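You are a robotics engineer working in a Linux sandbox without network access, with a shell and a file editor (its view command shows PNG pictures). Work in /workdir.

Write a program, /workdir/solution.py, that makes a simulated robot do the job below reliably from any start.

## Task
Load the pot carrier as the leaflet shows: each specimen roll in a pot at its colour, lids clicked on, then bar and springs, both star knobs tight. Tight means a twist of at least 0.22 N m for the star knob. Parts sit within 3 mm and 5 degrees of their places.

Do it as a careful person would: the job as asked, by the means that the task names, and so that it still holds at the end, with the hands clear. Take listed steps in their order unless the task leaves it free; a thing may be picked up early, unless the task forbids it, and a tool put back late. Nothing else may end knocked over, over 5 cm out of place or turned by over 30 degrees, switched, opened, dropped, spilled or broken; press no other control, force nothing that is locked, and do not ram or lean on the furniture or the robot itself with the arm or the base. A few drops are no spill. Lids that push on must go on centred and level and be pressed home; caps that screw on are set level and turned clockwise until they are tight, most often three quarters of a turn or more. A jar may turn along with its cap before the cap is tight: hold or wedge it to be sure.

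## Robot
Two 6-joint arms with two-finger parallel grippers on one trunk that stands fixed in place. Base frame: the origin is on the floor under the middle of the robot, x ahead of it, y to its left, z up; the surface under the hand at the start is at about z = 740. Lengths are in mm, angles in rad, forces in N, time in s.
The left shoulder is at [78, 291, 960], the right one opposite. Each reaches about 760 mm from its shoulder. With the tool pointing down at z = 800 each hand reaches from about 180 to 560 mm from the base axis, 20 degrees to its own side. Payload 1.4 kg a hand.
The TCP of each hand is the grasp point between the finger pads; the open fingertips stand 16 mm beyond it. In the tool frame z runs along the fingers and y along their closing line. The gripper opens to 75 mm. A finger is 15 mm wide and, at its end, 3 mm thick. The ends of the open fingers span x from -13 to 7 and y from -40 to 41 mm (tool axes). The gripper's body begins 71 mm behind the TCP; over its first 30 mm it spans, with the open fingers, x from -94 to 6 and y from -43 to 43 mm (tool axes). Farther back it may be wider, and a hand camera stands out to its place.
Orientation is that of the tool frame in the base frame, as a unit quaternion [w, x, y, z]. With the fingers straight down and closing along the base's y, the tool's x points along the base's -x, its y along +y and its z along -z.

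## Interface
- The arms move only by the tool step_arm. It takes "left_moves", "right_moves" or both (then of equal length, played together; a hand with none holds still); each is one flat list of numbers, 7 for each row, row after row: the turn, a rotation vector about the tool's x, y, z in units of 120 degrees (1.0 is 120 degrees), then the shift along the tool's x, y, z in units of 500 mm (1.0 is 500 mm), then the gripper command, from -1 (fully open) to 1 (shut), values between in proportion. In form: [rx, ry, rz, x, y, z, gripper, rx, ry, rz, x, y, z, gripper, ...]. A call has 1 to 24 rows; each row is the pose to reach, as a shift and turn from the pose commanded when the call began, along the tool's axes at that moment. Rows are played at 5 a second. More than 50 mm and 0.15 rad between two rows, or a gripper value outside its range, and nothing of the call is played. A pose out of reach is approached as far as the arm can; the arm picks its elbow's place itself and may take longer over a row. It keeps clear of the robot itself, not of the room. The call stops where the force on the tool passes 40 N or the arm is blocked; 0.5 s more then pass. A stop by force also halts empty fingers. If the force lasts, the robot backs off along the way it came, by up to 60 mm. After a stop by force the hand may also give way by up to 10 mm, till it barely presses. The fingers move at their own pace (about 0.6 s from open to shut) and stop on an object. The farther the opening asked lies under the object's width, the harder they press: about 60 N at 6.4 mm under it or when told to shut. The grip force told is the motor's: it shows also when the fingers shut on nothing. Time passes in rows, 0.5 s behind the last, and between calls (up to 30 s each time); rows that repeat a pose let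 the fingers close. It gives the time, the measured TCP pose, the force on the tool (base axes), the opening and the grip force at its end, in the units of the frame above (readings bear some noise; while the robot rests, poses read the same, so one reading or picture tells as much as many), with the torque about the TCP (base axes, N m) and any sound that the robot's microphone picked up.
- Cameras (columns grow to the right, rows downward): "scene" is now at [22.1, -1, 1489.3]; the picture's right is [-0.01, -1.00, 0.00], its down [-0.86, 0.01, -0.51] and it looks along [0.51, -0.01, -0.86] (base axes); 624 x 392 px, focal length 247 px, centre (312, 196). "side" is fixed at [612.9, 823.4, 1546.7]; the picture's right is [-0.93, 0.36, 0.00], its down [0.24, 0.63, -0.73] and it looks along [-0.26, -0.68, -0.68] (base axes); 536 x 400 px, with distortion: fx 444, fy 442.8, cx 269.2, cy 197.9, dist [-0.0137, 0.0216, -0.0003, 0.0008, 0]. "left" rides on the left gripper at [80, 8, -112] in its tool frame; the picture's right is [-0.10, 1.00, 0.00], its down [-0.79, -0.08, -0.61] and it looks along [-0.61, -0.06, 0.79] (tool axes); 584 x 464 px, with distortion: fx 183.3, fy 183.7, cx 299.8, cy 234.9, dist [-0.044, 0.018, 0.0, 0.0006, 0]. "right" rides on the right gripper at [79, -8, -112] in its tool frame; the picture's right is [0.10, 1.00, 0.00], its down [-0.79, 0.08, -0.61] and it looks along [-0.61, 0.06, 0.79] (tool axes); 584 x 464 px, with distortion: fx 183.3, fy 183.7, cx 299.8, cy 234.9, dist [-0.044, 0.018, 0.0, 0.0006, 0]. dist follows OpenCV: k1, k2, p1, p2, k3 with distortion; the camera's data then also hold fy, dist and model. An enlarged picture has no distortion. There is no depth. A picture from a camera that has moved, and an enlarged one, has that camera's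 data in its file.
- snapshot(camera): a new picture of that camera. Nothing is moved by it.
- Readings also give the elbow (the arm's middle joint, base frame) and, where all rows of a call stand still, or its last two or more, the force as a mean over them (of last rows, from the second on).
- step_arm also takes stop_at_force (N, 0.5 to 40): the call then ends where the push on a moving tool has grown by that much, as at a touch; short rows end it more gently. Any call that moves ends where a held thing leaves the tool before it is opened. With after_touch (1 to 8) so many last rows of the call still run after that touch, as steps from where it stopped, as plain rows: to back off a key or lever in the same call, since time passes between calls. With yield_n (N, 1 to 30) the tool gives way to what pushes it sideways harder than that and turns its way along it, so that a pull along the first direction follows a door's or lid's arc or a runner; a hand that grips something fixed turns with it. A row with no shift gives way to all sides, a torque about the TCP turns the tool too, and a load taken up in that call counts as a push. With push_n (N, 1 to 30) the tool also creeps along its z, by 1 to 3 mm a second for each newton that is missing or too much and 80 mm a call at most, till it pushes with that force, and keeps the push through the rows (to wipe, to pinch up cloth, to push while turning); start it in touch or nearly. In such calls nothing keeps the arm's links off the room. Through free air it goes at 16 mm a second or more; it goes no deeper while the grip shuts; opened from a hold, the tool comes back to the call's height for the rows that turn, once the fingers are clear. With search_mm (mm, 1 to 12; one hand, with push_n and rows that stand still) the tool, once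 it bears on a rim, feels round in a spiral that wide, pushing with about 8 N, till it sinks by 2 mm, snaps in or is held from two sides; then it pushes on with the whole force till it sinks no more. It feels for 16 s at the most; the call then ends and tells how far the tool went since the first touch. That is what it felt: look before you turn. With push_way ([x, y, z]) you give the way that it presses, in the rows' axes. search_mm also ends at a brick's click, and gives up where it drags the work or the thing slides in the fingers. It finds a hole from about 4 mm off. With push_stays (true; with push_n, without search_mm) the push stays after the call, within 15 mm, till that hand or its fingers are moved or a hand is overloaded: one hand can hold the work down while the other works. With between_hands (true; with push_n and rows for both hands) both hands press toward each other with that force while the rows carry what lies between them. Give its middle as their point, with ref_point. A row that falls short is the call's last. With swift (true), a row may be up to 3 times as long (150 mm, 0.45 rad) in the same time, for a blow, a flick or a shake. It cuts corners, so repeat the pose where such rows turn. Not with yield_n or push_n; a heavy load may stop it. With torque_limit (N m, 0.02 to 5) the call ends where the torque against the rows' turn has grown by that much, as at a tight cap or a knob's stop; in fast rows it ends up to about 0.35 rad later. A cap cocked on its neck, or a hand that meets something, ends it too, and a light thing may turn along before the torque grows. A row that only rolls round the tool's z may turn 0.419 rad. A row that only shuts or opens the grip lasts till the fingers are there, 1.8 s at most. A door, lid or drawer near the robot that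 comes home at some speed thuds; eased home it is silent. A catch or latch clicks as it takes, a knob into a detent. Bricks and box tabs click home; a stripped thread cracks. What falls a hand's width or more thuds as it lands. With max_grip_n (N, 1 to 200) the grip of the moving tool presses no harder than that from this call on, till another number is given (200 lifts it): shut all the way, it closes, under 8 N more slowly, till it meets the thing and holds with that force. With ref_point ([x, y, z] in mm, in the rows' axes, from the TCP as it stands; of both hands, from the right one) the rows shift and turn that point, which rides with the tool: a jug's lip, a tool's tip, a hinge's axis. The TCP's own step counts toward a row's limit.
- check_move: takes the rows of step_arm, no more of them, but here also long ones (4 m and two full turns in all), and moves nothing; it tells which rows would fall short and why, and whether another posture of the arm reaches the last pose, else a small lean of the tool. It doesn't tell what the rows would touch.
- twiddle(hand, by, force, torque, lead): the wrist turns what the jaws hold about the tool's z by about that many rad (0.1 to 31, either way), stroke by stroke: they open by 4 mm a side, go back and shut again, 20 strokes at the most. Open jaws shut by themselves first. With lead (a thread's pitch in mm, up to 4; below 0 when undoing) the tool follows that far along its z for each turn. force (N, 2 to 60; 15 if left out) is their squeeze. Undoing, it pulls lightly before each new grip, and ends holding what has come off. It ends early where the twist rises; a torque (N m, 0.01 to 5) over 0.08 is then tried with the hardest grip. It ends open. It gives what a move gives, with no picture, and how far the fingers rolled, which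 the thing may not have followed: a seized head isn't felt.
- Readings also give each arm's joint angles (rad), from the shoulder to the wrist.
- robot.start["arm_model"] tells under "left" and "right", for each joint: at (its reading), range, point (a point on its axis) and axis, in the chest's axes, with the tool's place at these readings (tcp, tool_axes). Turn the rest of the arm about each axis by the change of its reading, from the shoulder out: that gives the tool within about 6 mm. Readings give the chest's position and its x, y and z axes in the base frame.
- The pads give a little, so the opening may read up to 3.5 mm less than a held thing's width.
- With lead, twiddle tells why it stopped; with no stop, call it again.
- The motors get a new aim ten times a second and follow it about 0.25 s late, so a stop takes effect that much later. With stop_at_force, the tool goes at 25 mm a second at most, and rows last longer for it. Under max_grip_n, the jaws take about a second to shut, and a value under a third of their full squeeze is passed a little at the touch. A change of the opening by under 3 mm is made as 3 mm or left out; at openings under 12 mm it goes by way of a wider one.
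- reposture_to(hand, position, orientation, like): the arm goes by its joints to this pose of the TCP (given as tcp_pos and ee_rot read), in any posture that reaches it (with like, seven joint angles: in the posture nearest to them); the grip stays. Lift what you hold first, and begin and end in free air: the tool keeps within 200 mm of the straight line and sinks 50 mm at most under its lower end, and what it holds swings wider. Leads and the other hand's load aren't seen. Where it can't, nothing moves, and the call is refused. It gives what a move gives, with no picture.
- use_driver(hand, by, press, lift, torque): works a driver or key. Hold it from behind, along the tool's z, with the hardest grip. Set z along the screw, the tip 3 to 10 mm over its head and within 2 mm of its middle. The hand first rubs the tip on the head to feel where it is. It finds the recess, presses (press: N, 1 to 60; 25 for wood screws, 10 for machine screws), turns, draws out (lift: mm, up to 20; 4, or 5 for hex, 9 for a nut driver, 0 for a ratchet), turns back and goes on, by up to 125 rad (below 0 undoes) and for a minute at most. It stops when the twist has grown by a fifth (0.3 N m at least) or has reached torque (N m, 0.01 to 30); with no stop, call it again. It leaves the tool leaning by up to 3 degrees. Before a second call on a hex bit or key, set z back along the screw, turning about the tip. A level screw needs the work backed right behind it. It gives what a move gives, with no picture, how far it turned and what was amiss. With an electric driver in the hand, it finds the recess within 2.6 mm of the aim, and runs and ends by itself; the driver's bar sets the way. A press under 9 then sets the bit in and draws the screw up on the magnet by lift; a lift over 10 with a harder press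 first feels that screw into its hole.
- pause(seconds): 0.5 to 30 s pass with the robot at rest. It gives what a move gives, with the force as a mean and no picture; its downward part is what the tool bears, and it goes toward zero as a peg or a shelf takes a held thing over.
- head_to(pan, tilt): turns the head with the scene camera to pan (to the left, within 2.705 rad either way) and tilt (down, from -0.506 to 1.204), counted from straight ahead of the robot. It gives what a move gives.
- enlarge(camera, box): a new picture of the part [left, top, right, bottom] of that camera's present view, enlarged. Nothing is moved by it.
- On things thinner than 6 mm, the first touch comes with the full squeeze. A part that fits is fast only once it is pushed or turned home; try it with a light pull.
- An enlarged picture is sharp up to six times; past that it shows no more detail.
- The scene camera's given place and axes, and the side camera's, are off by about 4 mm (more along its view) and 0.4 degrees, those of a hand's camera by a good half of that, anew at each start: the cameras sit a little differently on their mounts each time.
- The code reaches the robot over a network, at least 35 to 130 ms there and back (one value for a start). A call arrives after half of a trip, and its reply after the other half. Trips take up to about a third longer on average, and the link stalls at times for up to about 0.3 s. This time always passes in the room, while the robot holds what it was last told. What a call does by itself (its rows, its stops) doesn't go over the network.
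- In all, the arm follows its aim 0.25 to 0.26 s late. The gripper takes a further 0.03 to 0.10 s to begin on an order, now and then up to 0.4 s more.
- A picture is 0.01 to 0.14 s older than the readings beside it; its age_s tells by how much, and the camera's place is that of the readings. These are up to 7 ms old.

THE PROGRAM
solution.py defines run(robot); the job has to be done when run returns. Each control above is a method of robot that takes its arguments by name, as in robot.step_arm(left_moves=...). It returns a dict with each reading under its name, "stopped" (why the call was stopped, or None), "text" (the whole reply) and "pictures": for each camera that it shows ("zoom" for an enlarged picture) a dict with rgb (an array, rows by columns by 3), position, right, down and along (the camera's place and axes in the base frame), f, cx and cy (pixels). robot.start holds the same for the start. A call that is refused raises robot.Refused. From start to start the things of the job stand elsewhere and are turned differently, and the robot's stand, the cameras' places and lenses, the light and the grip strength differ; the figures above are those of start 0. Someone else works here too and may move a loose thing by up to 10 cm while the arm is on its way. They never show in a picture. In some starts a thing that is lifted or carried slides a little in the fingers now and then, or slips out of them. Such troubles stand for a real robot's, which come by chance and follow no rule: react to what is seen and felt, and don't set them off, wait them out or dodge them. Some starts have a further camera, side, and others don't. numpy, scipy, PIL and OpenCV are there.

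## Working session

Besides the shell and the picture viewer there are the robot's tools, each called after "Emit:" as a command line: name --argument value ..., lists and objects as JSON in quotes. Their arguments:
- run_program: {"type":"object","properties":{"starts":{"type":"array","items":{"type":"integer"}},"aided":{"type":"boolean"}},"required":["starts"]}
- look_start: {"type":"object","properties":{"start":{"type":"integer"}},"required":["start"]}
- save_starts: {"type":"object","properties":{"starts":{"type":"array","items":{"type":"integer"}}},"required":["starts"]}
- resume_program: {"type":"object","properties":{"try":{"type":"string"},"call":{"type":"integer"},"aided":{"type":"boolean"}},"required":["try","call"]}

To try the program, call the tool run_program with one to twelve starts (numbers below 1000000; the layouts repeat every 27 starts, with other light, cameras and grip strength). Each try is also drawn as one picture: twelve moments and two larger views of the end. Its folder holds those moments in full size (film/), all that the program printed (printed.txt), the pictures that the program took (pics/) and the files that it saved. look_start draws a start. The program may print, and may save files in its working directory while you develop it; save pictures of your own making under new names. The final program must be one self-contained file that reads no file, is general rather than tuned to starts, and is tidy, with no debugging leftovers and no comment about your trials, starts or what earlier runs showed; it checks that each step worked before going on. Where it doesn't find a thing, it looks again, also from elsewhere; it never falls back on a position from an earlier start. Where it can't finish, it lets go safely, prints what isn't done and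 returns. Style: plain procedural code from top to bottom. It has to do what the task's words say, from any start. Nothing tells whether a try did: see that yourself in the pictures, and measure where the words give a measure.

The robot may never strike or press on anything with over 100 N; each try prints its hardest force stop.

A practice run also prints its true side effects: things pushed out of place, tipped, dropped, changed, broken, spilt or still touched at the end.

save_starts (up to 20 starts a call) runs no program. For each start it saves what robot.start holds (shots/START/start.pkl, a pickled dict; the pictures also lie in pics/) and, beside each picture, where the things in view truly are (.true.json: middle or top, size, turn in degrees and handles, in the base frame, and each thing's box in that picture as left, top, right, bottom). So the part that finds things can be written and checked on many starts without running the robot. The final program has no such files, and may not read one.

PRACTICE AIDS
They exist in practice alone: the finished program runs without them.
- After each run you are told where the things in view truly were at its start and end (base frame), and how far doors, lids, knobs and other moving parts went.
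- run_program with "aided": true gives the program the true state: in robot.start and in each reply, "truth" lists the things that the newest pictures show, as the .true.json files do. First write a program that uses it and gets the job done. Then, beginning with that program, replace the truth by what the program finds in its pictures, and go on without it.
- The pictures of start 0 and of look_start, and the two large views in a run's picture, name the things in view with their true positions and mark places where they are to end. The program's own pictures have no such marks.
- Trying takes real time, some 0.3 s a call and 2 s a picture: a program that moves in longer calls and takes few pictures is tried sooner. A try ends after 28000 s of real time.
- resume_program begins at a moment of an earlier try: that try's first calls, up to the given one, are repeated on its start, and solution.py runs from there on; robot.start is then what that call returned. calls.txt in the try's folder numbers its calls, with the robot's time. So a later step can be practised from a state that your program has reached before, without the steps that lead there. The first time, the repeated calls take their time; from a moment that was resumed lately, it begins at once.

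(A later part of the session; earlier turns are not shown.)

```bash
cd /workdir && cat src/e_plan.py
```

```text
# ----------------------------------------------------------------------------
# Planning: which hand takes a part how, and by which way it travels
# ----------------------------------------------------------------------------

MARGINS = (2, 4.5, 8, 14)  # clearances (mm) that are told apart
CROWDING = (np.inf, 3.0, 1.0, 0.3, 12.0)  # price of coming nearer than each; the last is for touching clutter
PAD = 10.0  # parts are held this far beyond the TCP
BACK_OFF = 42.0  # the open hand comes and goes by this much along its fingers
GRIP = {  # height of the pads on the part, opening of the hand, squeeze (N), mass (kg)
    "pot": (62.0, 60.0, 45, 0.16), "roll": (55.0, 46.0, 15, 0.005), "lid": (10.5, 67.0, 30, 0.02),
    "spring": (13.5, 32.0, 15, 0.008), "knob": (18.5, 50.0, 50, 0.015), "bar": (10.0, 40.0, 60, 0.38),
}
OUTWARD, ANY_LEAN = range(0, 80, 5), range(-50, 80, 5)  # degrees by which the fingers may lean away from the robot
FINGERTIP = block((-7, 6), (-3, 3), [16.5])
KEEP_OUT = ((-200, -434, 0), (164, 434, 124))  # the robot keeps its hands this far off its own platform

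failed_holds = {}  # per part: the tool poses with which handling it went wrong


def note_clutter(heights):
    """Keep a map of foreign things for each margin; what has not been seen may hide something as high as a pot."""
    room["posts"] = apply(where("carrier"), block(POST_X, [0], [POST_TOP]))
    fine = cv2.resize(np.nan_to_num(heights, nan=SIZE["pot"][1]).astype(np.uint8), None, fx=CELL, fy=CELL, interpolation=cv2.INTER_NEAREST)
    room["clutter"] = np.array([np.zeros_like(fine)] + [cv2.dilate(fine, np.ones((2 * int(margin) + 5,) * 2, np.uint8))
                                                        for margin in MARGINS[1:]] + [cv2.dilate(fine, np.ones((5, 5), np.uint8))])


def relief(*without, with_pots=False):
    """Height maps (1 mm cells) of all that stands on the bench, one for each margin; with_pots counts the rings as filled."""
    maps = room["clutter"].copy()
    solids = [(shift(z=TABLE), KEEP_OUT)]
    solids += [(where("carrier"), (x, 0, SIZE["lid"][0], PLATE_TOP, BAR_SEAT)) for x in RING_X if with_pots]
    solids += [(where(name), solid) for name in things if name not in without and things[name]["parent"] not in SIDE
               for solid in things[name]["solids"]]
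    for layer, margin in zip(maps, MARGINS):
        drawn = np.zeros_like(layer)
        for corners in sorted((apply(frame, corners_of(solid, margin)) for frame, solid in solids), key=lambda c: c[:, 2].max()):
            hull = cv2.convexHull((8 * (corners[:, :2] - BENCH[0, 0]))[:, ::-1].round().astype(np.int32))
            cv2.fillConvexPoly(drawn, hull, int(np.clip(round(corners[:, 2].max() - TABLE), 0, 255)), shift=3)
        np.maximum(layer, drawn, out=layer)
    return maps


def skin(low, high, spacing):
    """Points on the faces of a box."""
    points = block(*[np.linspace(a, b, int(np.ceil((b - a) / spacing)) + 1) for a, b in zip(low, high)])
    return points[np.any(np.isclose(points, low) | np.isclose(points, high), 1)]


def hand_points(hand, opening):
    """Points on the fingers, and on the body, wrist and camera of a hand, in its tool frame."""
    finger = []
    for z in (16, 11, 6, 0, -7, -14, -22, -30, -38, -46, -52, -62):
        low, high, thick = (np.interp(-z, -FINGER[:, 0], FINGER[:, column]) for column in (1, 2, 3))
        ring = skin((low, 0, z - 1), (high, thick, z + 1), 7 if z > -25 else 11)
        finger.append(ring[np.isclose(ring[:, 2], z + 1) & (np.isclose(ring[:, 0], low) | np.isclose(ring[:, 0], high)
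                                                            | np.isclose(ring[:, 1], 0) | np.isclose(ring[:, 1], thick))] - UP)
    finger = np.vstack(finger) + [0, opening / 2, 0]
    lens = np.array([89, 9 * SIDE[hand], -127])
    wrist = np.vstack([circle(radius, z, -44, count=14) for radius, z in
                       ((33, -100), (33, -120), (48, -140), (50, -166), (45, -195), (45, -222), (45, -250))])
    stalk = np.vstack([skin(place - 9, place + 9, 18) for place in np.linspace([-5, 0, -135], lens, 6)])
    body = np.vstack([skin((-96, -45, -88), (8, 45, -60), 14), skin(lens - 17, lens + 17, 9), stalk, wrist])
    return np.vstack([finger, finger * [1, -1, 1], body])


def held_points(hand):
    """Points on whatever a hand holds, in its tool frame."""
    points = [np.zeros((0, 3))]
    for name, thing in things.items():
        if thing["parent"] == hand and thing["kind"] in SIZE:
            radius, height = SIZE[thing["kind"]]
            rings = [(r, z) for r in np.arange(radius, 0, -7) for z in (0, height)] + [(radius, z) for z in np.arange(10, height, 10)]
            surface = (skin(*thing["solids"][0], 7) if thing["kind"] == "bar"
                       else np.vstack([circle(r, z, count=int(r) + 1) for r, z in rings]))
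            points.append(apply(inverse(where(hand)) @ where(name), surface))
    return np.vstack(points)


def cells_under(maps, points):
    """Where these points lie in a flattened height map."""
    rows, columns = (np.clip(points[..., axis] - BENCH[0, 0, axis] + 0.5, 0, maps.shape[axis + 1] - 1).astype(np.int32) for axis in (0, 1))
    return rows * maps.shape[2] + columns


def crowding(maps, tools, points):
    """For each tool pose, the price of how near these points on the tool come to other things."""
    tools, price = np.asarray(tools, np.float32), np.zeros(len(tools))
    placed = points.astype(np.float32) @ tools[:, :3, :3].transpose(0, 2, 1) + tools[:, None, :3, 3]
    cells = cells_under(maps, placed)
    for layer, charge in zip(maps, CROWDING):
        hit = np.any(layer.ravel()[cells] > np.minimum(placed[..., 2] - TABLE, 255), 1)
        price[hit] = np.maximum(price[hit], charge)
    return price


def elbow_room(hand, tools):
    """How much nearer (mm) the hand may come to the arm's own shoulder in these poses, and the wrist to the thin posts."""
    places = tools[..., :2, :] @ [[0, 89], [0, 0], [0, -127], [1, 1]] - shoulder(hand)[:2, None]
    spare = np.min(np.linalg.norm(places, axis=-2) - (148, 108))
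    wrist, along = tools[..., :3, :] @ [-44, 0, -166, 1], tools[..., :3, 2]
    if "posts" in room and wrist[..., 2].min() < TABLE + POST_TOP + 100:
        outward = unit((wrist - shoulder(hand)) * [1, 1, 0])
        link = 74 * unit(outward * np.sum(outward * along, -1, keepdims=True) + along * UP)
        spine = wrist + np.array([50 * along, 25 * along, 0 * link, -link / 2, -link, -link - 35 * outward, -link - 70 * outward])
        gaps = np.maximum(spine[..., None, :] - room["posts"], [-np.inf, -np.inf, 0])
        spare = min(spare, np.linalg.norm(gaps, axis=-1).min() - 38)
    return spare


def strain(hand, tool):
    """Price of a tool pose for the arm: it rises towards the joint stops, the stretched arm and the shoulder."""
    q = joints_for(hand, tool)
    spare = -1 if q is None else joint_room(q - value((hand, "offset")))
    if spare < 0.04 or q[2] < STRAIGHT + 0.16 or elbow_room(hand, tool) < 10:
        return np.inf
    return 4 * max(0.3 - spare, 0) + 4 * max(STRAIGHT + 0.65 - q[2], 0) + 30 * max(STRAIGHT + LEAST_BEND - q[2], 0)


def pinch(point, yaw, lean, cant=0.0):
    """The tool pose that has this point between its pads."""
    return hand_pose(point, yaw, lean, cant) @ shift(z=-PAD)


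def grip_prices(hand, maps, tools, opening, rise):
    """Price of coming to each of these poses along the fingers and of leaving it upwards (or the reverse)."""
    ways = np.array([[tool, tool @ shift(z=-BACK_OFF / 3), tool @ shift(z=-BACK_OFF / 1.5), tool @ shift(z=-BACK_OFF),
                      shift(z=rise / 2) @ tool, shift(z=rise) @ tool] for tool in tools])
    price = np.array([strain(hand, way[0]) for way in ways], float)
    for index in np.flatnonzero(np.isfinite(price)):
        price[index] = max(price[index], strain(hand, ways[index, 3]), strain(hand, ways[index, 5]))
    points = hand_points(hand, opening)
    for stage in range(ways.shape[1]):
        alive = np.flatnonzero(np.isfinite(price))
        if len(alive):
            price[alive] += crowding(maps, ways[alive, stage], points) * (0.5 if stage == 0 else 0.15)
    return price


def grip_pose(kind, frame, yaw, lean):
    """The tool pose for holding a round part: the fingers close square to its axis, and their tips stay off the bench."""
    if abs(frame[2, 2]) < 0.95:
        yaw += wrap(2 * (np.arctan2(frame[1, 2], frame[0, 2]) - yaw)) / 2
    far = max(lean - 0.96, 0) if kind == "pot" and frame[2, 2] > 0.95 else 0  # by the rim, to keep the camera off the bench
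    tool = pinch(apply(frame, [0, 0, GRIP[kind][0] + 40 * far]), yaw, lean) @ shift(z=-10 * far)
    return shift(z=max(TABLE + 2.5 - apply(tool, FINGERTIP)[:, 2].min(), 0)) @ tool


def grips_at(maps, kind, frame, rise, hands=tuple(SIDE), leans=OUTWARD):
    """The ways to hold a round part in a pose: per hand and angle of the part in it, the least price, its yaw and its lean."""
    options, axis = {}, frame[:3, 2]
    for hand in hands:
        ahead = bearing(hand, frame[:3, 3])
        yaws = ahead + np.radians(np.arange(-108, 109, 12)) if abs(axis[2]) > 0.95 else np.arctan2(axis[1], axis[0]) + np.array([0, np.pi])
        for lean in np.radians(leans):
            prices = grip_prices(hand, maps, [grip_pose(kind, frame, yaw, lean) for yaw in yaws], GRIP[kind][1], rise)
            for yaw, price in zip(yaws, prices + 0.25 * wrap(yaws - ahead) ** 2 + 0.8 * lean**2):
                tilt = np.arctan2(axis @ turn(2, yaw)[:, 0], axis[2]) if axis[2] < 0.95 else 0
                key = hand, 5 * round(np.degrees(wrap(lean + tilt)) / 5)
                if price < options.get(key, (np.inf,))[0]:
                    options[key] = price, yaw, lean
    return options


def mistrust(name, tool):
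    """Extra price of a tool pose that is turned much like one that has failed with this part."""
    return 1.5 * sum(np.trace(tool[:3, :3].T @ other[:3, :3]) > 2.975 for other in failed_holds.get(name, []))


def cheapest(options):
    return min(options.values(), default=(np.inf,))[0]


def best_carry(taking, leaving):
    """The cheapest (price, hand, yaw and lean for taking, yaw and the part's tilt for leaving) that suits both ends."""
    both = [(price + leaving[hand, angle][0], hand, (yaw, lean), (leaving[hand, angle][1], angle - np.degrees(leaving[hand, angle][2])))
            for (hand, angle), (price, yaw, lean) in taking.items() if (hand, angle) in leaving]
    return min(both, default=(np.inf, None, None, None))


def stopovers(maps, kind, hands):
    """A few places among the parts, handy for these hands, with room to set down one more."""
    space = 4 * cv2.distanceTransform((maps[1:].max(0)[::4, ::4] == 0).astype(np.uint8), cv2.DIST_L2, 5)
    places, chosen = apply(where("carrier"), block(range(-390, 391, 30), range(-180, 61, 30), [0])), []
    free = sample_at(space, (places[:, 1::-1] - BENCH[0, 0, ::-1]) / 4)
    awkward = [sum((distance_from(hand, place) - 400) ** 2 for hand in hands) ** 0.5 for place in places] - 3 * np.minimum(free, 70)
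    for index in np.argsort(awkward):
        if free[index] > SIZE[kind][0] + 16 and all(np.linalg.norm(places[index] - other) > 55 for other in chosen):
            chosen.append(places[index])
    return chosen[:6]


def plan_carry(name, goal, rise):
    """How to take a round part towards its goal: price, hand, yaw and lean, and a pose to set it down in on the way (or None)."""
    kind, maps, fallen = things[name]["kind"], relief(name), tilt_of(name) > 18
    leans = ANY_LEAN if fallen else OUTWARD
    taking = {key: (price + mistrust(name, grip_pose(kind, where(name), yaw, lean)), yaw, lean)
              for key, (price, yaw, lean) in grips_at(maps, kind, where(name), 12, leans=leans).items()}
    blindness = 35 if kind == "lid" else 12  # at a great lean the camera sees little of the goal, and a lid only edge on
    leaving = {key: (price + blindness * max(lean - 0.65, 0), yaw, lean)
               for key, (price, yaw, lean) in grips_at(maps, kind, pose(position=goal), rise).items()}
    plans = [(*best_carry(taking, leaving)[:3], None)]
    if taking and leaving and plans[0][0] > cheapest(taking) + cheapest(leaving) + 3.5:
        hands = {min(taking, key=taking.get)[0], min(leaving, key=leaving.get)[0]}
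        for place in stopovers(maps, kind, hands):
            standing = grips_at(maps, kind, resting(kind, place), 12, hands, leans)
            stops = [(standing, best_carry(standing, leaving)[0])]
            for yaw in bearing(min(hands), place) + np.radians(range(0, 360, 90) if fallen else []):
                lying = grips_at(maps, kind, resting(kind, place, yaw, 90), 12, hands, leans)
                stops.append((lying, min(best_carry(lying, leaving)[0], best_carry(lying, standing)[0] + stops[0][1] + 2) + 2))
            for options, onward in stops:
                price, hand, take, leave = best_carry(taking, options)
                plans.append((price + onward + 2, hand, take, leave and resting(kind, place, *leave)))
    return min(plans, key=lambda plan: plan[0])


def lifted(hand, tool, rise, back=0.0):
    """Joint angles for a tool pose raised, and drawn in towards the shoulder by at least this much, to stay in reach."""
    inward = unit((shoulder(hand) - tool[:3, 3])[:2])
    for distance in np.arange(back, 260, 10):
        moved = shift(*(distance * inward), rise) @ tool
        if strain(hand, moved) < 2:
            return joints_for(hand, moved)
    return None


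def between(first, second, step):
    """Joint angles on the straight way from first to second, about step mm apart at the hand."""
    count = int(np.ceil(np.linalg.norm((second - first) * [520, 480, 400, 280, 250, 200]) / step)) + 1
    return np.linspace(first, second, count + 1)[1:]


def plan_way(hand, start, goal, opening):
    """The corners, in joint angles, of a low way between two poses that keeps the hand and its load clear."""
    maps, points = relief(), np.vstack([hand_points(hand, opening), held_points(hand)])
    ends = [tool_pose(hand, q) for q in (start, goal)]
    best = np.inf, None
    least = min(end[2, 3] for end in ends)
    if not arms[hand]["load"]:  # an empty hand passes over any part, wherever that may have got to
        least = max(least, TABLE + 95 - min((points @ end[2, :3]).min() for end in ends))
    for swung, back, level in itertools.product((None, 0, 1), (0, 70, 140), np.arange(least, max(least + 1, 1140), 18)):
        corners = [q if level <= end[2, 3] and not back else lifted(hand, end, max(level - end[2, 3], 0), back)
                   for q, end in zip((start, goal), ends)]
        if any(corner is None for corner in corners):
            continue
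        swing = [] if swung is None else [np.r_[corners[1 - swung][0], corners[swung][1:]]]  # in the posture of one end
        corners = [start, corners[0], *swing, corners[1], goal]
        price = level / 2000 + back / 500 + 0.25 * len(swing)
        for number in (*range(1, len(corners) - 1), 0):
            if price < best[0]:
                way = np.array([tool_pose(hand, q) for q in between(corners[number], corners[number + 1], 9)])
                from_ends = np.min([np.linalg.norm(way[:, :3, 3] - end[:3, 3], axis=1) for end in ends], 0)
                charge = np.minimum(crowding(maps, way, points), 100) * np.clip(from_ends / 30, 0.02, 1)
                price += charge.max() * (4 if 0 < number < len(corners) - 2 else 1) + 50 * (elbow_room(hand, way) < 0)
        best = min(best, (price, corners), key=lambda way: way[0])
    return best


def plan_low_way(hand, goal):
    """Tool poses that carry a load round other things rather than over them, so that it has not far to fall; or None."""
    start, maps = where(hand), relief()
    points, ends = np.vstack([hand_points(hand, arms[hand]["opening"]), held_points(hand)]), np.array([start[:2, 3], goal[:2, 3]])
    first, last = (turn(2, -bearing(hand, end[:3, 3])) @ end[:3, :3] for end in (start, goal))
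    twist, tools = vector_of(first.T @ last), []
    places = np.vstack([ends, block(*[np.arange(low - 150, high + 150, 10) for low, high in np.sort(ends, 0).T])])
    for place in places:
        distances = np.linalg.norm(place - ends, axis=1) + 1e-6
        tool = pose(turn(2, bearing(hand, place)) @ first @ rotation_of(twist * distances[0] / distances.sum()), [*place, 0])
        placed, layer = apply(tool, points), maps[np.searchsorted((10, 20, 35), distances.min())]
        tools.append(shift(z=TABLE + np.max(np.maximum(layer.ravel()[cells_under(maps, placed)], 14) - placed[:, 2])) @ tool)
    levels, depth = np.array(tools)[:, 2, 3], (places - where("carrier")[:2, 3]) @ where("carrier")[:2, 1]
    prices = 1 + (levels - levels.min()) / 10 + 8 * (depth < BENCH_FRONT + 15) + [strain(hand, tool) for tool in tools]
    pairs = KDTree(places).query_pairs(23, output_type="ndarray")
    costs = (np.linalg.norm(places[pairs[:, 0]] - places[pairs[:, 1]], axis=1) + 0.1) * prices[pairs].mean(1)
    totals, onward = dijkstra(csr_matrix((costs, pairs.T), shape=(len(places),) * 2), False, 1, True)
    if not np.isfinite(totals[0]):
        return None
    nodes = [0]
    while nodes[-1] != 1:
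        nodes.append(onward[nodes[-1]])
    run = np.r_[0, np.cumsum(np.linalg.norm(np.diff(places[nodes], axis=0), axis=1))]
    needed = np.maximum(levels[nodes], np.r_[start[2, 3], np.zeros(len(nodes) - 2), goal[2, 3]])
    eased = np.max(needed - 1.5 * np.maximum(np.abs(run[:, None] - run) - 24, 0), 1)
    corners = [start, *[shift(z=level - levels[node]) @ tools[node] for node, level in zip(nodes, eased)], goal]
    way = [tool for pair in zip(corners, corners[1:]) for tool in poses_between(*pair, 12, 0.08)]
    return [*way, goal] if all(np.isfinite(strain(hand, tool)) for tool in way[1:]) else None


def touch_options(maps, point, hands=tuple(SIDE), swings=(0,)):
    """Prices, hands and tool poses for putting the shut fingertips on a point from above."""
    options = []
    for hand in hands:
        tools = []
        for swing, tilt, roll in np.radians(block(swings, range(0, 71, 5), range(-135, 136, 45))):
            rotation = turn(2, bearing(hand, point) + swing) @ turn(1, -tilt) @ POINT_DOWN @ turn(2, roll)
            share = np.exp(-2 * (FINGERTIP - FINGERTIP.mean(0)) @ rotation[2])
            tools.append(pose(rotation, point - rotation @ (share @ FINGERTIP / share.sum())))
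        prices = grip_prices(hand, maps, [shift(z=3) @ tool for tool in tools], 0, 20)
        options += [(price, hand, tool) for price, tool in zip(prices, tools) if np.isfinite(price)]
    return options


def drag_ways(maps, hand, start):
    """The best few shifts of a lid over the bench, priced by what is in the way and by how easily it is taken at the end."""
    inward, ways = np.r_[unit((shoulder(hand) - start)[:2]), 0], []
    for angle, length in itertools.product(np.radians(range(-120, 121, 20)), (40, 70, 100, 130, 170)):
        way = length * turn(2, angle) @ inward
        price = crowding(maps, [shift(*(start + share * way)) for share in np.linspace(0.2, 1, 9)], circle(SIZE["lid"][0], 1)).max()
        if np.isfinite(price):
            price += cheapest(grips_at(maps, "lid", on_bench(start + way), 12, [hand], range(10, 41, 5)))
            ways.append((price + 0.3 * abs(angle) + length / 200, way))
    return sorted(ways, key=lambda entry: entry[0])[:5]


def plan_drag(name, limit):
    """How to draw a lid to where it can be taken: the hand, its pose on the lid, and the shift; None if no way is under a price.

    The flat of a finger holds best, and best of all when it is hooked over the lid's trailing edge."""
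    maps, start = relief(name), on_bench(middle_of(name))[:3, 3]
    hand, best = nearer_hand(start), (limit, None)
    ways, fingers = drag_ways(relief(name, with_pots=True), hand, start), hand_points(hand, 0)
    for (way_price, way), (behind, charge) in itertools.product(ways, ((35, 0), (18, 1.0), (4, 1.6))):
        point = start - behind * unit(way) + SIZE["lid"][1] * UP
        for price, _, tool in touch_options(maps, point, [hand], range(-60, 61, 15)) if way_price + charge < best[0] else []:
            price += way_price + charge + 2 * abs(tool[2, 0]) + 0.7 * (1 + unit(tool[:2, 2]) @ unit(way[:2])) + mistrust(name, tool)
            if price < best[0]:
                moving = poses_between(shift(z=-3) @ tool, shift(*(way - 3 * UP)) @ tool, 10)
                price += crowding(maps, moving, fingers).max() + max(strain(hand, stage) for stage in moving[len(moving) // 3:])
                price += np.inf if elbow_room(hand, np.array(moving)) < 10 else 0
                best = min(best, (price, (hand, tool, way)), key=lambda plan: plan[0])
    if DEBUG: log('   drag plan', round(best[0], 2), best[1] and (best[1][2], 'behind', round((start - apply(best[1][1], [0, 0, 16])) @ unit(best[1][2])), 'tilt', np.degrees(np.arccos(-best[1][1][2, 2])).round(), np.degrees(joints_for(hand, best[1][1])).round()))
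    return best[1]


def bar_grip(flip, lean):
    """The tool pose for taking the lying bar; its far finger keeps to the middle of the gap before the carrier."""
    frame = where("bar")
    frame = frame if frame[:3, 0] @ where("carrier")[:3, 0] > 0 else frame @ pose(turn(2, np.pi))
    gap = solid_distance(things["carrier"]["solids"][-1], apply(inverse(where("carrier")), frame[:3, 3])) - SIZE["bar"][0]
    aside = max(GRIP["bar"][1] / 2 - SIZE["bar"][0] - max(gap - 3, 3) / 2, 0)
    return frame @ pinch([0, -aside, GRIP["bar"][0]], flip, lean)


def over_posts(height, cant, flip):
    """A pose of the bar on the posts' line, its top rolled towards the robot."""
    return where("carrier") @ shift(z=height) @ pose(turn(0, cant) @ turn(2, flip))


def plan_bar():
    """The hand, the way round and the lean by which the bar gets over the posts with the least cant."""
    lying, bare, best = relief("bar"), relief("bar"), (np.inf, None)
    for layer, margin in zip(lying, MARGINS):
        layer[layer <= PLATE_TOP + margin + 1] = 0
    cants = np.radians(np.arange(0, 16))
    for hand, flip, lean in itertools.product(SIDE, (0, np.pi), np.radians(np.arange(-28, 45, 4))):
        grip = pinch(GRIP["bar"][0] * UP, 0, lean)
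        taking = grip_prices(hand, lying, [bar_grip(flip, lean)], GRIP["bar"][1], 12)[0]
        leaving = grip_prices(hand, bare, [over_posts(BAR_SEAT, cant, flip) @ grip for cant in cants], GRIP["bar"][1], POST_TOP + 4 - BAR_SEAT)
        price = taking + leaving + 30 * cants + 2 * lean**2 + mistrust("bar", bar_grip(flip, lean))
        best = min(best, (price.min(), (hand, flip, lean, cants[price.argmin()])), key=lambda plan: plan[0])
    if DEBUG: log('bar plan', round(best[0], 2), best[1] and (best[1][0], np.degrees(best[1][1:])))
    require(best[1], "the bar is out of reach")
    return best[1]


def easy_run(prices, limit):
    """The first and the last index of the run of prices under a limit that holds the lowest."""
    first = last = prices.argmin()
    while first > 0 and prices[first - 1] < limit:
        first -= 1
    while last < len(prices) - 1 and prices[last + 1] < limit:
        last += 1
    return first, last


def plan_strokes(name):
    """The hand and the lean that can turn a knob on its post farthest, and the least and the greatest yaw."""
    maps, point, plans = relief(name), where(name)[:3, 3] + GRIP["knob"][0] * UP, []
    for hand, lean in itertools.product(SIDE, np.radians(np.arange(0, 66, 5))):
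        yaws = bearing(hand, point) + np.radians(np.arange(-108, 109, 9))
        prices = grip_prices(hand, maps, [pinch(point, yaw, lean) for yaw in yaws], GRIP["knob"][1], 8)
        if np.isfinite(prices.min()):
            first, last = easy_run(prices, max(prices.min() + 0.7, 1.2))
            plans.append((prices.min() + lean - (yaws[last] - yaws[first]), hand, lean, yaws[first], yaws[last]))
    require(plans, f"the {name} is out of reach")
    if DEBUG: log('stroke plan', round(min(plans)[0], 2), min(plans)[1], np.degrees(min(plans)[2:]))
    return min(plans)[1:]
```

```bash
cd /workdir && cat src/f_motion.py src/g_survey.py
```

```text
# ----------------------------------------------------------------------------
# Moving and looking
# ----------------------------------------------------------------------------

LAG = np.radians([0.17, 0.17, 0.14, 0.11, 0.08, 0.07])  # friction holds each joint at least this far behind its aim
STIFFNESS = np.array([80, 80, 80, 10, 10, 10.0])  # N m per rad
WRIST_TORQUE = 0.85  # N m; a wrist joint that has to hold much more counts as blocked
WIDEST = 75.0
HEAD_TILT = 0.97

link = {}  # the robot, the last reply with readings, and the number of snaps heard


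def read_joints(reply, hand):
    angles, side = reply[hand + "_joint angles"], SIDE[hand]
    q = np.array([-side * angles[0], angles[1], angles[3] - np.pi / 2, angles[4] - np.pi / 2,
                  side * (angles[5] - np.pi / 2), side * angles[6]])
    finer = solve_joints(hand, pose(forward(hand, q)[:3, :3], reply[hand + "_tcp_pos"]))
    return q if finer is None else finer


def take_in(reply):
    link["reply"] = reply
    link["snaps"] += any(line.startswith("heard") and ("snap" in line or "click" in line) for line in reply["text"].splitlines())
    for hand in SIDE:
        q = read_joints(reply, hand)
        if np.abs(q - arms[hand]["read"]).max() > 0.0008:
            note_joints(hand, q)
        arms[hand]["opening"] = reply[hand + "_gripper_width"]
    return reply


def connect(robot):
    link.update(robot=robot, reply=robot.start, snaps=0)
    for hand in SIDE:
        q, opening = read_joints(robot.start, hand), robot.start[hand + "_gripper_width"]
        arms[hand] = {"read": q, "q": q, "goal": q, "aim": forward(hand, q), "sag": np.zeros(6), "way": np.zeros(6),
                      "opening": opening, "asked": WIDEST, "load": 0.0}
        HAND_CAMERA[hand] = inverse(forward(hand, q)) @ make_view(hand, robot.start["pictures"][hand])["pose"]
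    start_belief()


def motor_angles(hand, q):
    """The angles that the motors have to read for the joints to stand truly at q."""
    return q - joint_errors(hand, q)[0] - value((hand, "play"))


def joints_now(hand):
    return arms[hand]["q"] + joint_errors(hand, arms[hand]["q"])[0] + value((hand, "play"))


def send(hand, aims, **options):
    """Play commanded tool poses; returns the last reply."""
    arm = arms[hand]
    aims = [step for first, second in zip([arm["aim"], *aims], aims) for step in poses_between(first, second, 45, 0.14)]
    for first in range(0, len(aims), 24):
        steps = [inverse(arm["aim"]) @ aim for aim in aims[first:first + 24]]
        rows = [[*vector_of(step[:3, :3]) / np.radians(120), *step[:3, 3] / 500, 1 - 2 * arm["asked"] / WIDEST] for step in steps]
        reply = take_in(link["robot"].step_arm(**{hand + "_moves": np.ravel(rows).tolist()}, **options))
        arm["aim"] = aims[first:first + 24][-1]
        if DEBUG: trace(hand, len(rows), options, reply)
        if reply["stopped"] or "out of reach" in reply["text"]:
            reply["stopped"] = True
            arm.update(aim=forward(hand, arm["read"]), goal=arm["q"], sag=np.zeros(6), way=np.zeros(6))
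            break
    return reply


def levers(hand, q):
    """Joint torques per unit of force (N) and of torque (N m) that the pads exert."""
    tool, points, axes = chain(hand, q)
    return np.hstack([np.cross(axes, apply(tool, [0, 0, PAD]) - points) / 1000, axes])


def give(hand, q, push):
    """How far the aims must lie beyond the joints to bear the load and push down, aslant if the wrist is too weak."""
    per_newton = levers(hand, q)[:, :3]
    slant = np.zeros(2)
    if push * np.abs(per_newton[3:5, 2]).max() > WRIST_TORQUE:
        slant = np.linalg.lstsq(per_newton[3:5, :2], per_newton[3:5, 2])[0] * (push - WRIST_TORQUE / np.abs(per_newton[3:5, 2]).max())
    return per_newton @ [*slant, 9.81 * arms[hand]["load"] - push] / STIFFNESS


def drive(hand, path, free=True, push=0.0):
    """Take the motors through these angles, pushing down with a force; in free air their sag is learnt anew."""
    arm, aims, last = arms[hand], [], arms[hand]["q"] if free else arms[hand]["goal"]
    for goal in path:
        arm["way"] = np.clip(arm["way"] + 0.55 * (goal - last) / LAG, -1, 1)
        aim = goal + arm["sag"] + LAG * arm["way"] + give(hand, goal, push)
        aims.append(forward(hand, np.clip(aim, JOINT_LOW + 0.03, JOINT_HIGH - 0.03)))
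        last = goal
    arm["goal"] = last
    reply = send(hand, [*aims, aims[-1]])
    require(not (free and reply["stopped"] and ("blocked" in reply["text"] or "its limit" in reply["text"])), f"the {hand} arm has met something")
    behind = [goal - arm["read"] for goal in path if abs(goal[0] - arm["read"][0]) > 0.012]
    if free and behind and not reply["stopped"]:
        arm["q"] = arm["read"] + BACKLASH * np.sign(behind[-1])
    if free:
        arm["sag"] = np.clip(arm["sag"] + 0.28 * (arm["goal"] - arm["q"]), -0.06, 0.06)
    return reply


def glide(hand, corners, step=28):
    """Go through the air by straight stretches in joint angles, easing in and out of each."""
    path, corners = [], [joints_now(hand), *corners]
    for first, second in zip(corners, corners[1:]):
        if np.abs(second - first).max() > 0.01:
            shares = np.linspace(0, 1, len(between(first, second, step)) + 3)[1:]
            path += [motor_angles(hand, first + (second - first) * (share - 0.1 * np.sin(2 * np.pi * share))) for share in [*shares, 1]]
    require(not (path and drive(hand, path)["stopped"]), f"the {hand} arm was stopped on its way")


def follow(hand, tools, free=True, push=0.0):
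    """Take the tool through these poses, as far as it can reach."""
    path = itertools.takewhile(lambda q: joint_room(q) > -0.1, (joints_for(hand, tool) for tool in tools))
    return drive(hand, [motor_angles(hand, q) for q in path] or [arms[hand]["q"]], free, push)


def slide(hand, tool, step=6, free=True, push=0.0):
    """Move the tool in a straight line to a pose."""
    start = where(hand) if free else tool_pose(hand, arms[hand]["goal"] + joints_now(hand) - arms[hand]["q"])
    return follow(hand, poses_between(start, tool, step, 0.06), free, push)


def miss(hand, tool):
    """How far (mm) the pads are from where they would be at this pose; height and turn count less."""
    error = inverse(tool @ shift(z=PAD)) @ where(hand) @ shift(z=PAD)
    return np.linalg.norm([*(tool[:3, :3] @ error[:3, 3] * [1, 1, 0.6]), *(40 * vector_of(error[:3, :3]))])


def settle(hand, tool, tolerance=0.7):
    """Move to a pose nearby, and correct until the readings agree with it."""
    for attempt in range(7):
        if miss(hand, tool) < tolerance * (1 + 0.12 * attempt):
            break
        slide(hand, tool)
    if DEBUG: log('   settle', attempt, round(miss(hand, tool), 2))


def set_grip(hand, opening, **options):
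    arms[hand]["asked"] = opening
    return send(hand, [arms[hand]["aim"]] * (6 if options else 3), **options)


def picture(camera, box=None):
    """A new picture, or an enlarged part of one."""
    if box is None:
        view = make_view(camera, link["robot"].snapshot(camera=camera)["pictures"][camera])
    else:
        view = make_view(camera, link["robot"].enlarge(camera=camera, box=[float(edge) for edge in box])["pictures"]["zoom"])
    if camera in SIDE:
        q = solve_joints(camera, view["pose"] @ inverse(HAND_CAMERA[camera]))
        if q is not None and np.abs(q - arms[camera]["read"]).max() < 0.02:
            note_joints(camera, q)
    if DEBUG: record(view)
    return view


def box_around(view, places, radius):
    """The part of a picture, shaped like the whole, that shows these places; None if enlarging would gain little."""
    points = np.vstack([circle(radius, 0, count=12) + place for place in places])
    pixels = to_pixels(view, apply(inverse(camera_frame(view)[0]), points))
    low, high = np.clip(pixels.min(0), 0, view["size"]), np.clip(pixels.max(0), 0, view["size"])
    size = view["size"] * max(np.max((high - low) / view["size"]), 1 / 6)
    corner = np.clip((low + high - size) / 2, 0, view["size"] - size)
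    return [*corner, *(corner + size)] if size[0] < 0.75 * view["size"][0] else None


def look(hand, places, radius):
    """Fit the known parts to a hand's picture, then to an enlarged one of these places; returns how well each shows."""
    view = picture(hand)
    support = fit_view(view, list(things))
    if DEBUG: show(view)
    box = box_around(view, places, radius)
    if box is not None:
        view = picture(hand, box)
        closer = fit_view(view, list(things))
        if DEBUG: show(view)
        support = {name: closer[name] if closer[name][0] > 0.8 * support[name][0] else support[name] for name in support}
    if DEBUG: log('   look', view['number'], {n: tuple(np.round(s, 2).tolist()) for n, s in support.items() if s[0] > .3 and (s[1] < .6 or min(np.linalg.norm(where(n)[:3, 3] - p) for p in places) < 70)})
    return support


def turn_head(pan):
    if np.abs(np.array(link["reply"]["head pan, tilt"]) - [pan, HEAD_TILT]).max() > 0.03:
        take_in(link["robot"].head_to(pan=float(pan), tilt=HEAD_TILT))


def look_from_head(places, radius):
    """Fit the known parts to an enlarged picture of these places from the head; returns it, and how well each part shows."""
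    turn_head(np.arctan2(*where("carrier")[1::-1, 3]))
    view = picture("scene", box_around(picture("scene"), places, radius))
    support = fit_view(view, list(things))
    if DEBUG: show(view); log('   head', view['number'], {n: tuple(np.round(s, 2).tolist()) for n, s in support.items() if s[0] > .15 and (s[1] < .6 or things[n]['parent'] in SIDE)})
    return view, support


def travel(hand, q):
    """Go to these joint angles by a way that is clear of all that stands on the bench."""
    require(q is not None, f"the {hand} hand cannot get there")
    price, corners = plan_way(hand, joints_now(hand), q, max(arms[hand]["opening"], arms[hand]["asked"]))
    if DEBUG: log('   way', round(price, 2), corners and [forward(hand, c)[:3, 3].round().tolist() for c in corners])
    require(corners, f"the {hand} hand has no clear way")
    glide(hand, corners[1:])


def carry(hand, q):
    """Take a load to these joint angles, low over the bench if there is such a way."""
    way = None if q is None else plan_low_way(hand, tool_pose(hand, q))
    if DEBUG: log('   low way', way and [int(t[2, 3] - TABLE) for t in way[::3]])
    if way is None:
        travel(hand, q)
    else:
        require(not follow(hand, way)["stopped"], f"the {hand} arm was stopped on its way")
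# ----------------------------------------------------------------------------
# Getting to know the bench and the arms
# ----------------------------------------------------------------------------

PARK = np.array([2.1, 0.0, 0.15, -0.25, 0.0, 0.0])
PARTS = {"bar": ("bar", ()), **{f"{colour} roll": ("roll", (colour,)) for colour in COLOURS},
         **{f"{kind} {number + 1}": (kind, ()) for kind, count in (("lid", 4), ("pot", 4), ("spring", 2), ("knob", 2))
            for number in range(count)}}

last_seen = {}  # where the parts were that have got away
inspected = []  # the places that a hand has looked at closely in the present survey


def park(hand):
    """Swing an arm out of the way, and out of the head's view."""
    goal, q = PARK * [SIDE[hand], 1, 1, 1, 1, 1], joints_now(hand)
    if np.abs(goal - q).max() < 0.15:
        return
    if room:
        travel(hand, goal)
    else:
        glide(hand, [lifted(hand, where(hand), max(1010 - where(hand)[2, 3], 0)), np.r_[q[0], goal[1:]], goal])


def go_aloft(hand, place, height, yaw, lean):
    """Bring a hand over a place, or as near to it as it can be at ease."""
    maps, points = relief(), hand_points(hand, WIDEST)
    place = shoulder(hand) + turn(2, bearing(hand, place)) @ [max(distance_from(hand, place), 260), 0, 0]
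    options = [lifted(hand, hand_pose([*place[:2], TABLE + height], yaw, lean), rise, back) for back in (0, 60, 120) for rise in (0, 50, 100)]
    options = [q for q in options if q is not None]
    arms[hand]["asked"] = WIDEST
    travel(hand, min(options, key=lambda q: crowding(maps, [tool_pose(hand, q)], points)[0], default=None))


def look_at_fingertips(hand):
    """Learn how a hand's camera sits from a picture of the open fingertips."""
    add_thing("fingertips", "fingertips", np.eye(4))
    put("fingertips", hand, np.eye(4), [0.1, 0.1, 0.1, 0, 0, 0])
    view = picture(hand, box_around(picture(hand), apply(where(hand), block((-15, 5), (-42, 42), (0, 20))), 10))
    view["mask"] = np.zeros(view["size"][::-1], np.uint8)
    fit_view(view, ["fingertips"])
    if DEBUG: show(view)
    del things["fingertips"]


def calibrate(hand):
    """Learn an arm's errors and its camera's mount from pictures of the bench and of its own fingertips."""
    middle = where("carrier")[:3, 3]
    for swing, share, height, yaw, lean in ((0.3, 0.6, 270, -0.7, 0.15), (0, 0.75, 210, 0, 0.35), (-0.1, 0.8, 200, 0.7, 0.3)):
        direction = bearing(hand, middle) + swing * SIDE[hand]
        place = shoulder(hand) + turn(2, direction) @ [min(share * distance_from(hand, middle), 440), 0, 0]
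        go_aloft(hand, place, height, direction + yaw * SIDE[hand], lean)
        look(hand, [apply(where("carrier"), [x, -40, 20]) for x in POST_X], 30)
        look_at_fingertips(hand)
    if DEBUG: log('  calibrated', hand, np.degrees(value((hand, 'offset'))), value((hand, 'mount')), value((hand, 'base'))[:3])
    arms[hand]["calibrated"] = True


def use(hand):
    """Make way for a hand, and calibrate it the first time."""
    park("right" if hand == "left" else "left")
    if "calibrated" not in arms[hand]:
        calibrate(hand)


def scene_views(pan):
    """The head's picture of the bench, and six enlarged parts of it."""
    turn_head(pan)
    whole = picture("scene")
    return [whole] + [picture("scene", np.tile(whole["size"], 2) * [left, top, left + 0.32, top + 0.32])
                      for left in (0.065, 0.34, 0.615) for top in (0.18, 0.435)]


def hand_views(place, swing):
    """A hand's picture of a place on the bench and an enlarged one, kept with the pose that its camera had."""
    hand = nearer_hand(place)
    yaw = bearing(hand, place) + swing
    use(hand)
    go_aloft(hand, place - turn(2, yaw) @ [70, 0, 0], 180, yaw, 0.25)
    views = [picture(hand)]
    box = box_around(views[0], [[*place[:2], TABLE + 30]], 130)
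    views += [] if box is None else [picture(hand, box)]
    for view in views:
        fit_view(view, list(things))
        if DEBUG: show(view)
    for view in views:
        view.update(mask=robot_mask(view), pose=camera_frame(view)[0], camera=None)
    return views


def inspect(looks, place):
    """Add a hand's pictures of a place from two sides to these looks."""
    inspected.append(place)
    if DEBUG: log('  inspect', place)
    looks += [hand_views(place, swing) for swing in (0.8, -0.8)]


def shows(support):
    """Whether a part was found where it is believed to be, or was too much hidden to tell."""
    return support[0] < 0.25 or support[1] > 0.38


def lose(name):
    """Note that a part has got away."""
    last_seen[name] = middle_of(name)
    del things[name]


def lose_moved(views):
    """Fit the loose parts to new pictures, and lose those that are not where they were."""
    for name in loose():
        unsettle(name, 1.5)
    supports = [fit_view(view, list(things)) for view in views]
    for name in loose():
        shares = np.array([support[name] for support in supports])
        if shares[:, 0].max() > 0.5 and shares.prod(1).sum() < 0.5 * shares[:, 0].sum():
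            lose(name)


def watch_bench():
    """See from the head that no loose part has been moved; a part that merely shows badly is doubted only once."""
    support = look_from_head([where(name)[:3, 3] for name in ["carrier", *loose()]], 70)[1]
    moved = [name for name in loose() if support[name][0] > 0.6 and support[name][1] < 0.3 and "doubted" not in things[name]]
    for name in moved:
        things[name]["doubted"] = True
    require(not moved, "something seems to have moved: " + ", ".join(moved))


def missing():
    return [name for name in PARTS if name not in things]


def find_missing(looks, near=True):
    """Search all the pictures of these looks for the missing parts, then map what else stands on the bench."""
    views = [view for views in looks for view in views]
    for name in missing():
        search(views, name, *PARTS[name], last_seen.get(name) if near else None)
        if DEBUG: (name in last_seen or name not in things or len(looks) > 1) and log('  found', name, name in things and (middle_of(name), round(tilt_of(name))), last_seen.get(name))
    heights = np.full(BENCH.shape[:2], np.nan, np.float32)
    for seen in [*map(map_clutter, looks), room.get("foreign", np.nan)]:
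        heights = np.where(np.isnan(heights), seen, heights)
    if not missing():
        heights = room["foreign"] = np.fmin(heights, room.get("foreign", np.nan))
    note_clutter(heights)
    if DEBUG: show_clutter(heights)
    if not missing():
        for name in loose():  # what seems to stand amid foreign things may be a mere likeness
            if clutter_round(middle_of(name)) > 0.25 and all(np.linalg.norm(middle_of(name) - place) > 60 for place in inspected):
                place = middle_of(name)
                del things[name]
                inspect(looks, place)
                return find_missing(looks, near)
    return heights


def hidden_first(heights):
    """Places spread over the bench round the carrier; first those round which least has been seen."""
    places = apply(where("carrier"), block((-390, -195, 0, 195, 390), (-130, 90), [0]))
    unseen = cv2.blur(np.isnan(heights).astype(np.float32), (65, 65))
    return places[np.argsort(-sample_at(unseen, (places[:, 1::-1] - BENCH[0, 0, ::-1]) / CELL), kind="stable")]


def find_carrier():
    for pan in link["reply"]["head pan, tilt"][0] + np.array([0, 0.6, -0.6, 1.2, -1.2]):
        if "carrier" not in things:
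            search(scene_views(np.clip(pan, -2.7, 2.7)), "carrier", "carrier")
    require("carrier" in things, "the carrier is not to be seen")


def survey():
    """Find every part that is not yet known or has got away: from the head, then from the hands, then to the sides."""
    for hand in SIDE:
        park(hand)
    find_carrier()
    ahead = np.arctan2(*where("carrier")[1::-1, 3])
    looks = [scene_views(ahead)]
    inspected.clear()
    lose_moved(looks[0])
    heights = find_missing(looks)
    for hand in SIDE:
        if "calibrated" not in arms[hand] and distance_from(hand, where("carrier")[:3, 3]) < 800:
            use(hand)
    for name, place in list(last_seen.items()):
        if name in things and (tilt_of(name) > 18 or np.linalg.norm((middle_of(name) - place)[:2]) < 8):
            lose(name)  # the head alone cannot be sure of it
        if name not in things:
            inspect(looks, last_seen[name])
            heights = find_missing(looks)
    if missing() and last_seen:
        heights = find_missing(looks, near=False)
    for place in hidden_first(heights):
        if missing():
            looks.append(hand_views(place, 0))
            find_missing(looks)
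    for pan in (ahead + 0.6, ahead - 0.6):
        if missing():
            for hand in SIDE:
                park(hand)
            looks.append(scene_views(pan))
            find_missing(looks)
    require(not missing(), "cannot find: " + ", ".join(missing()))
    last_seen.clear()
```

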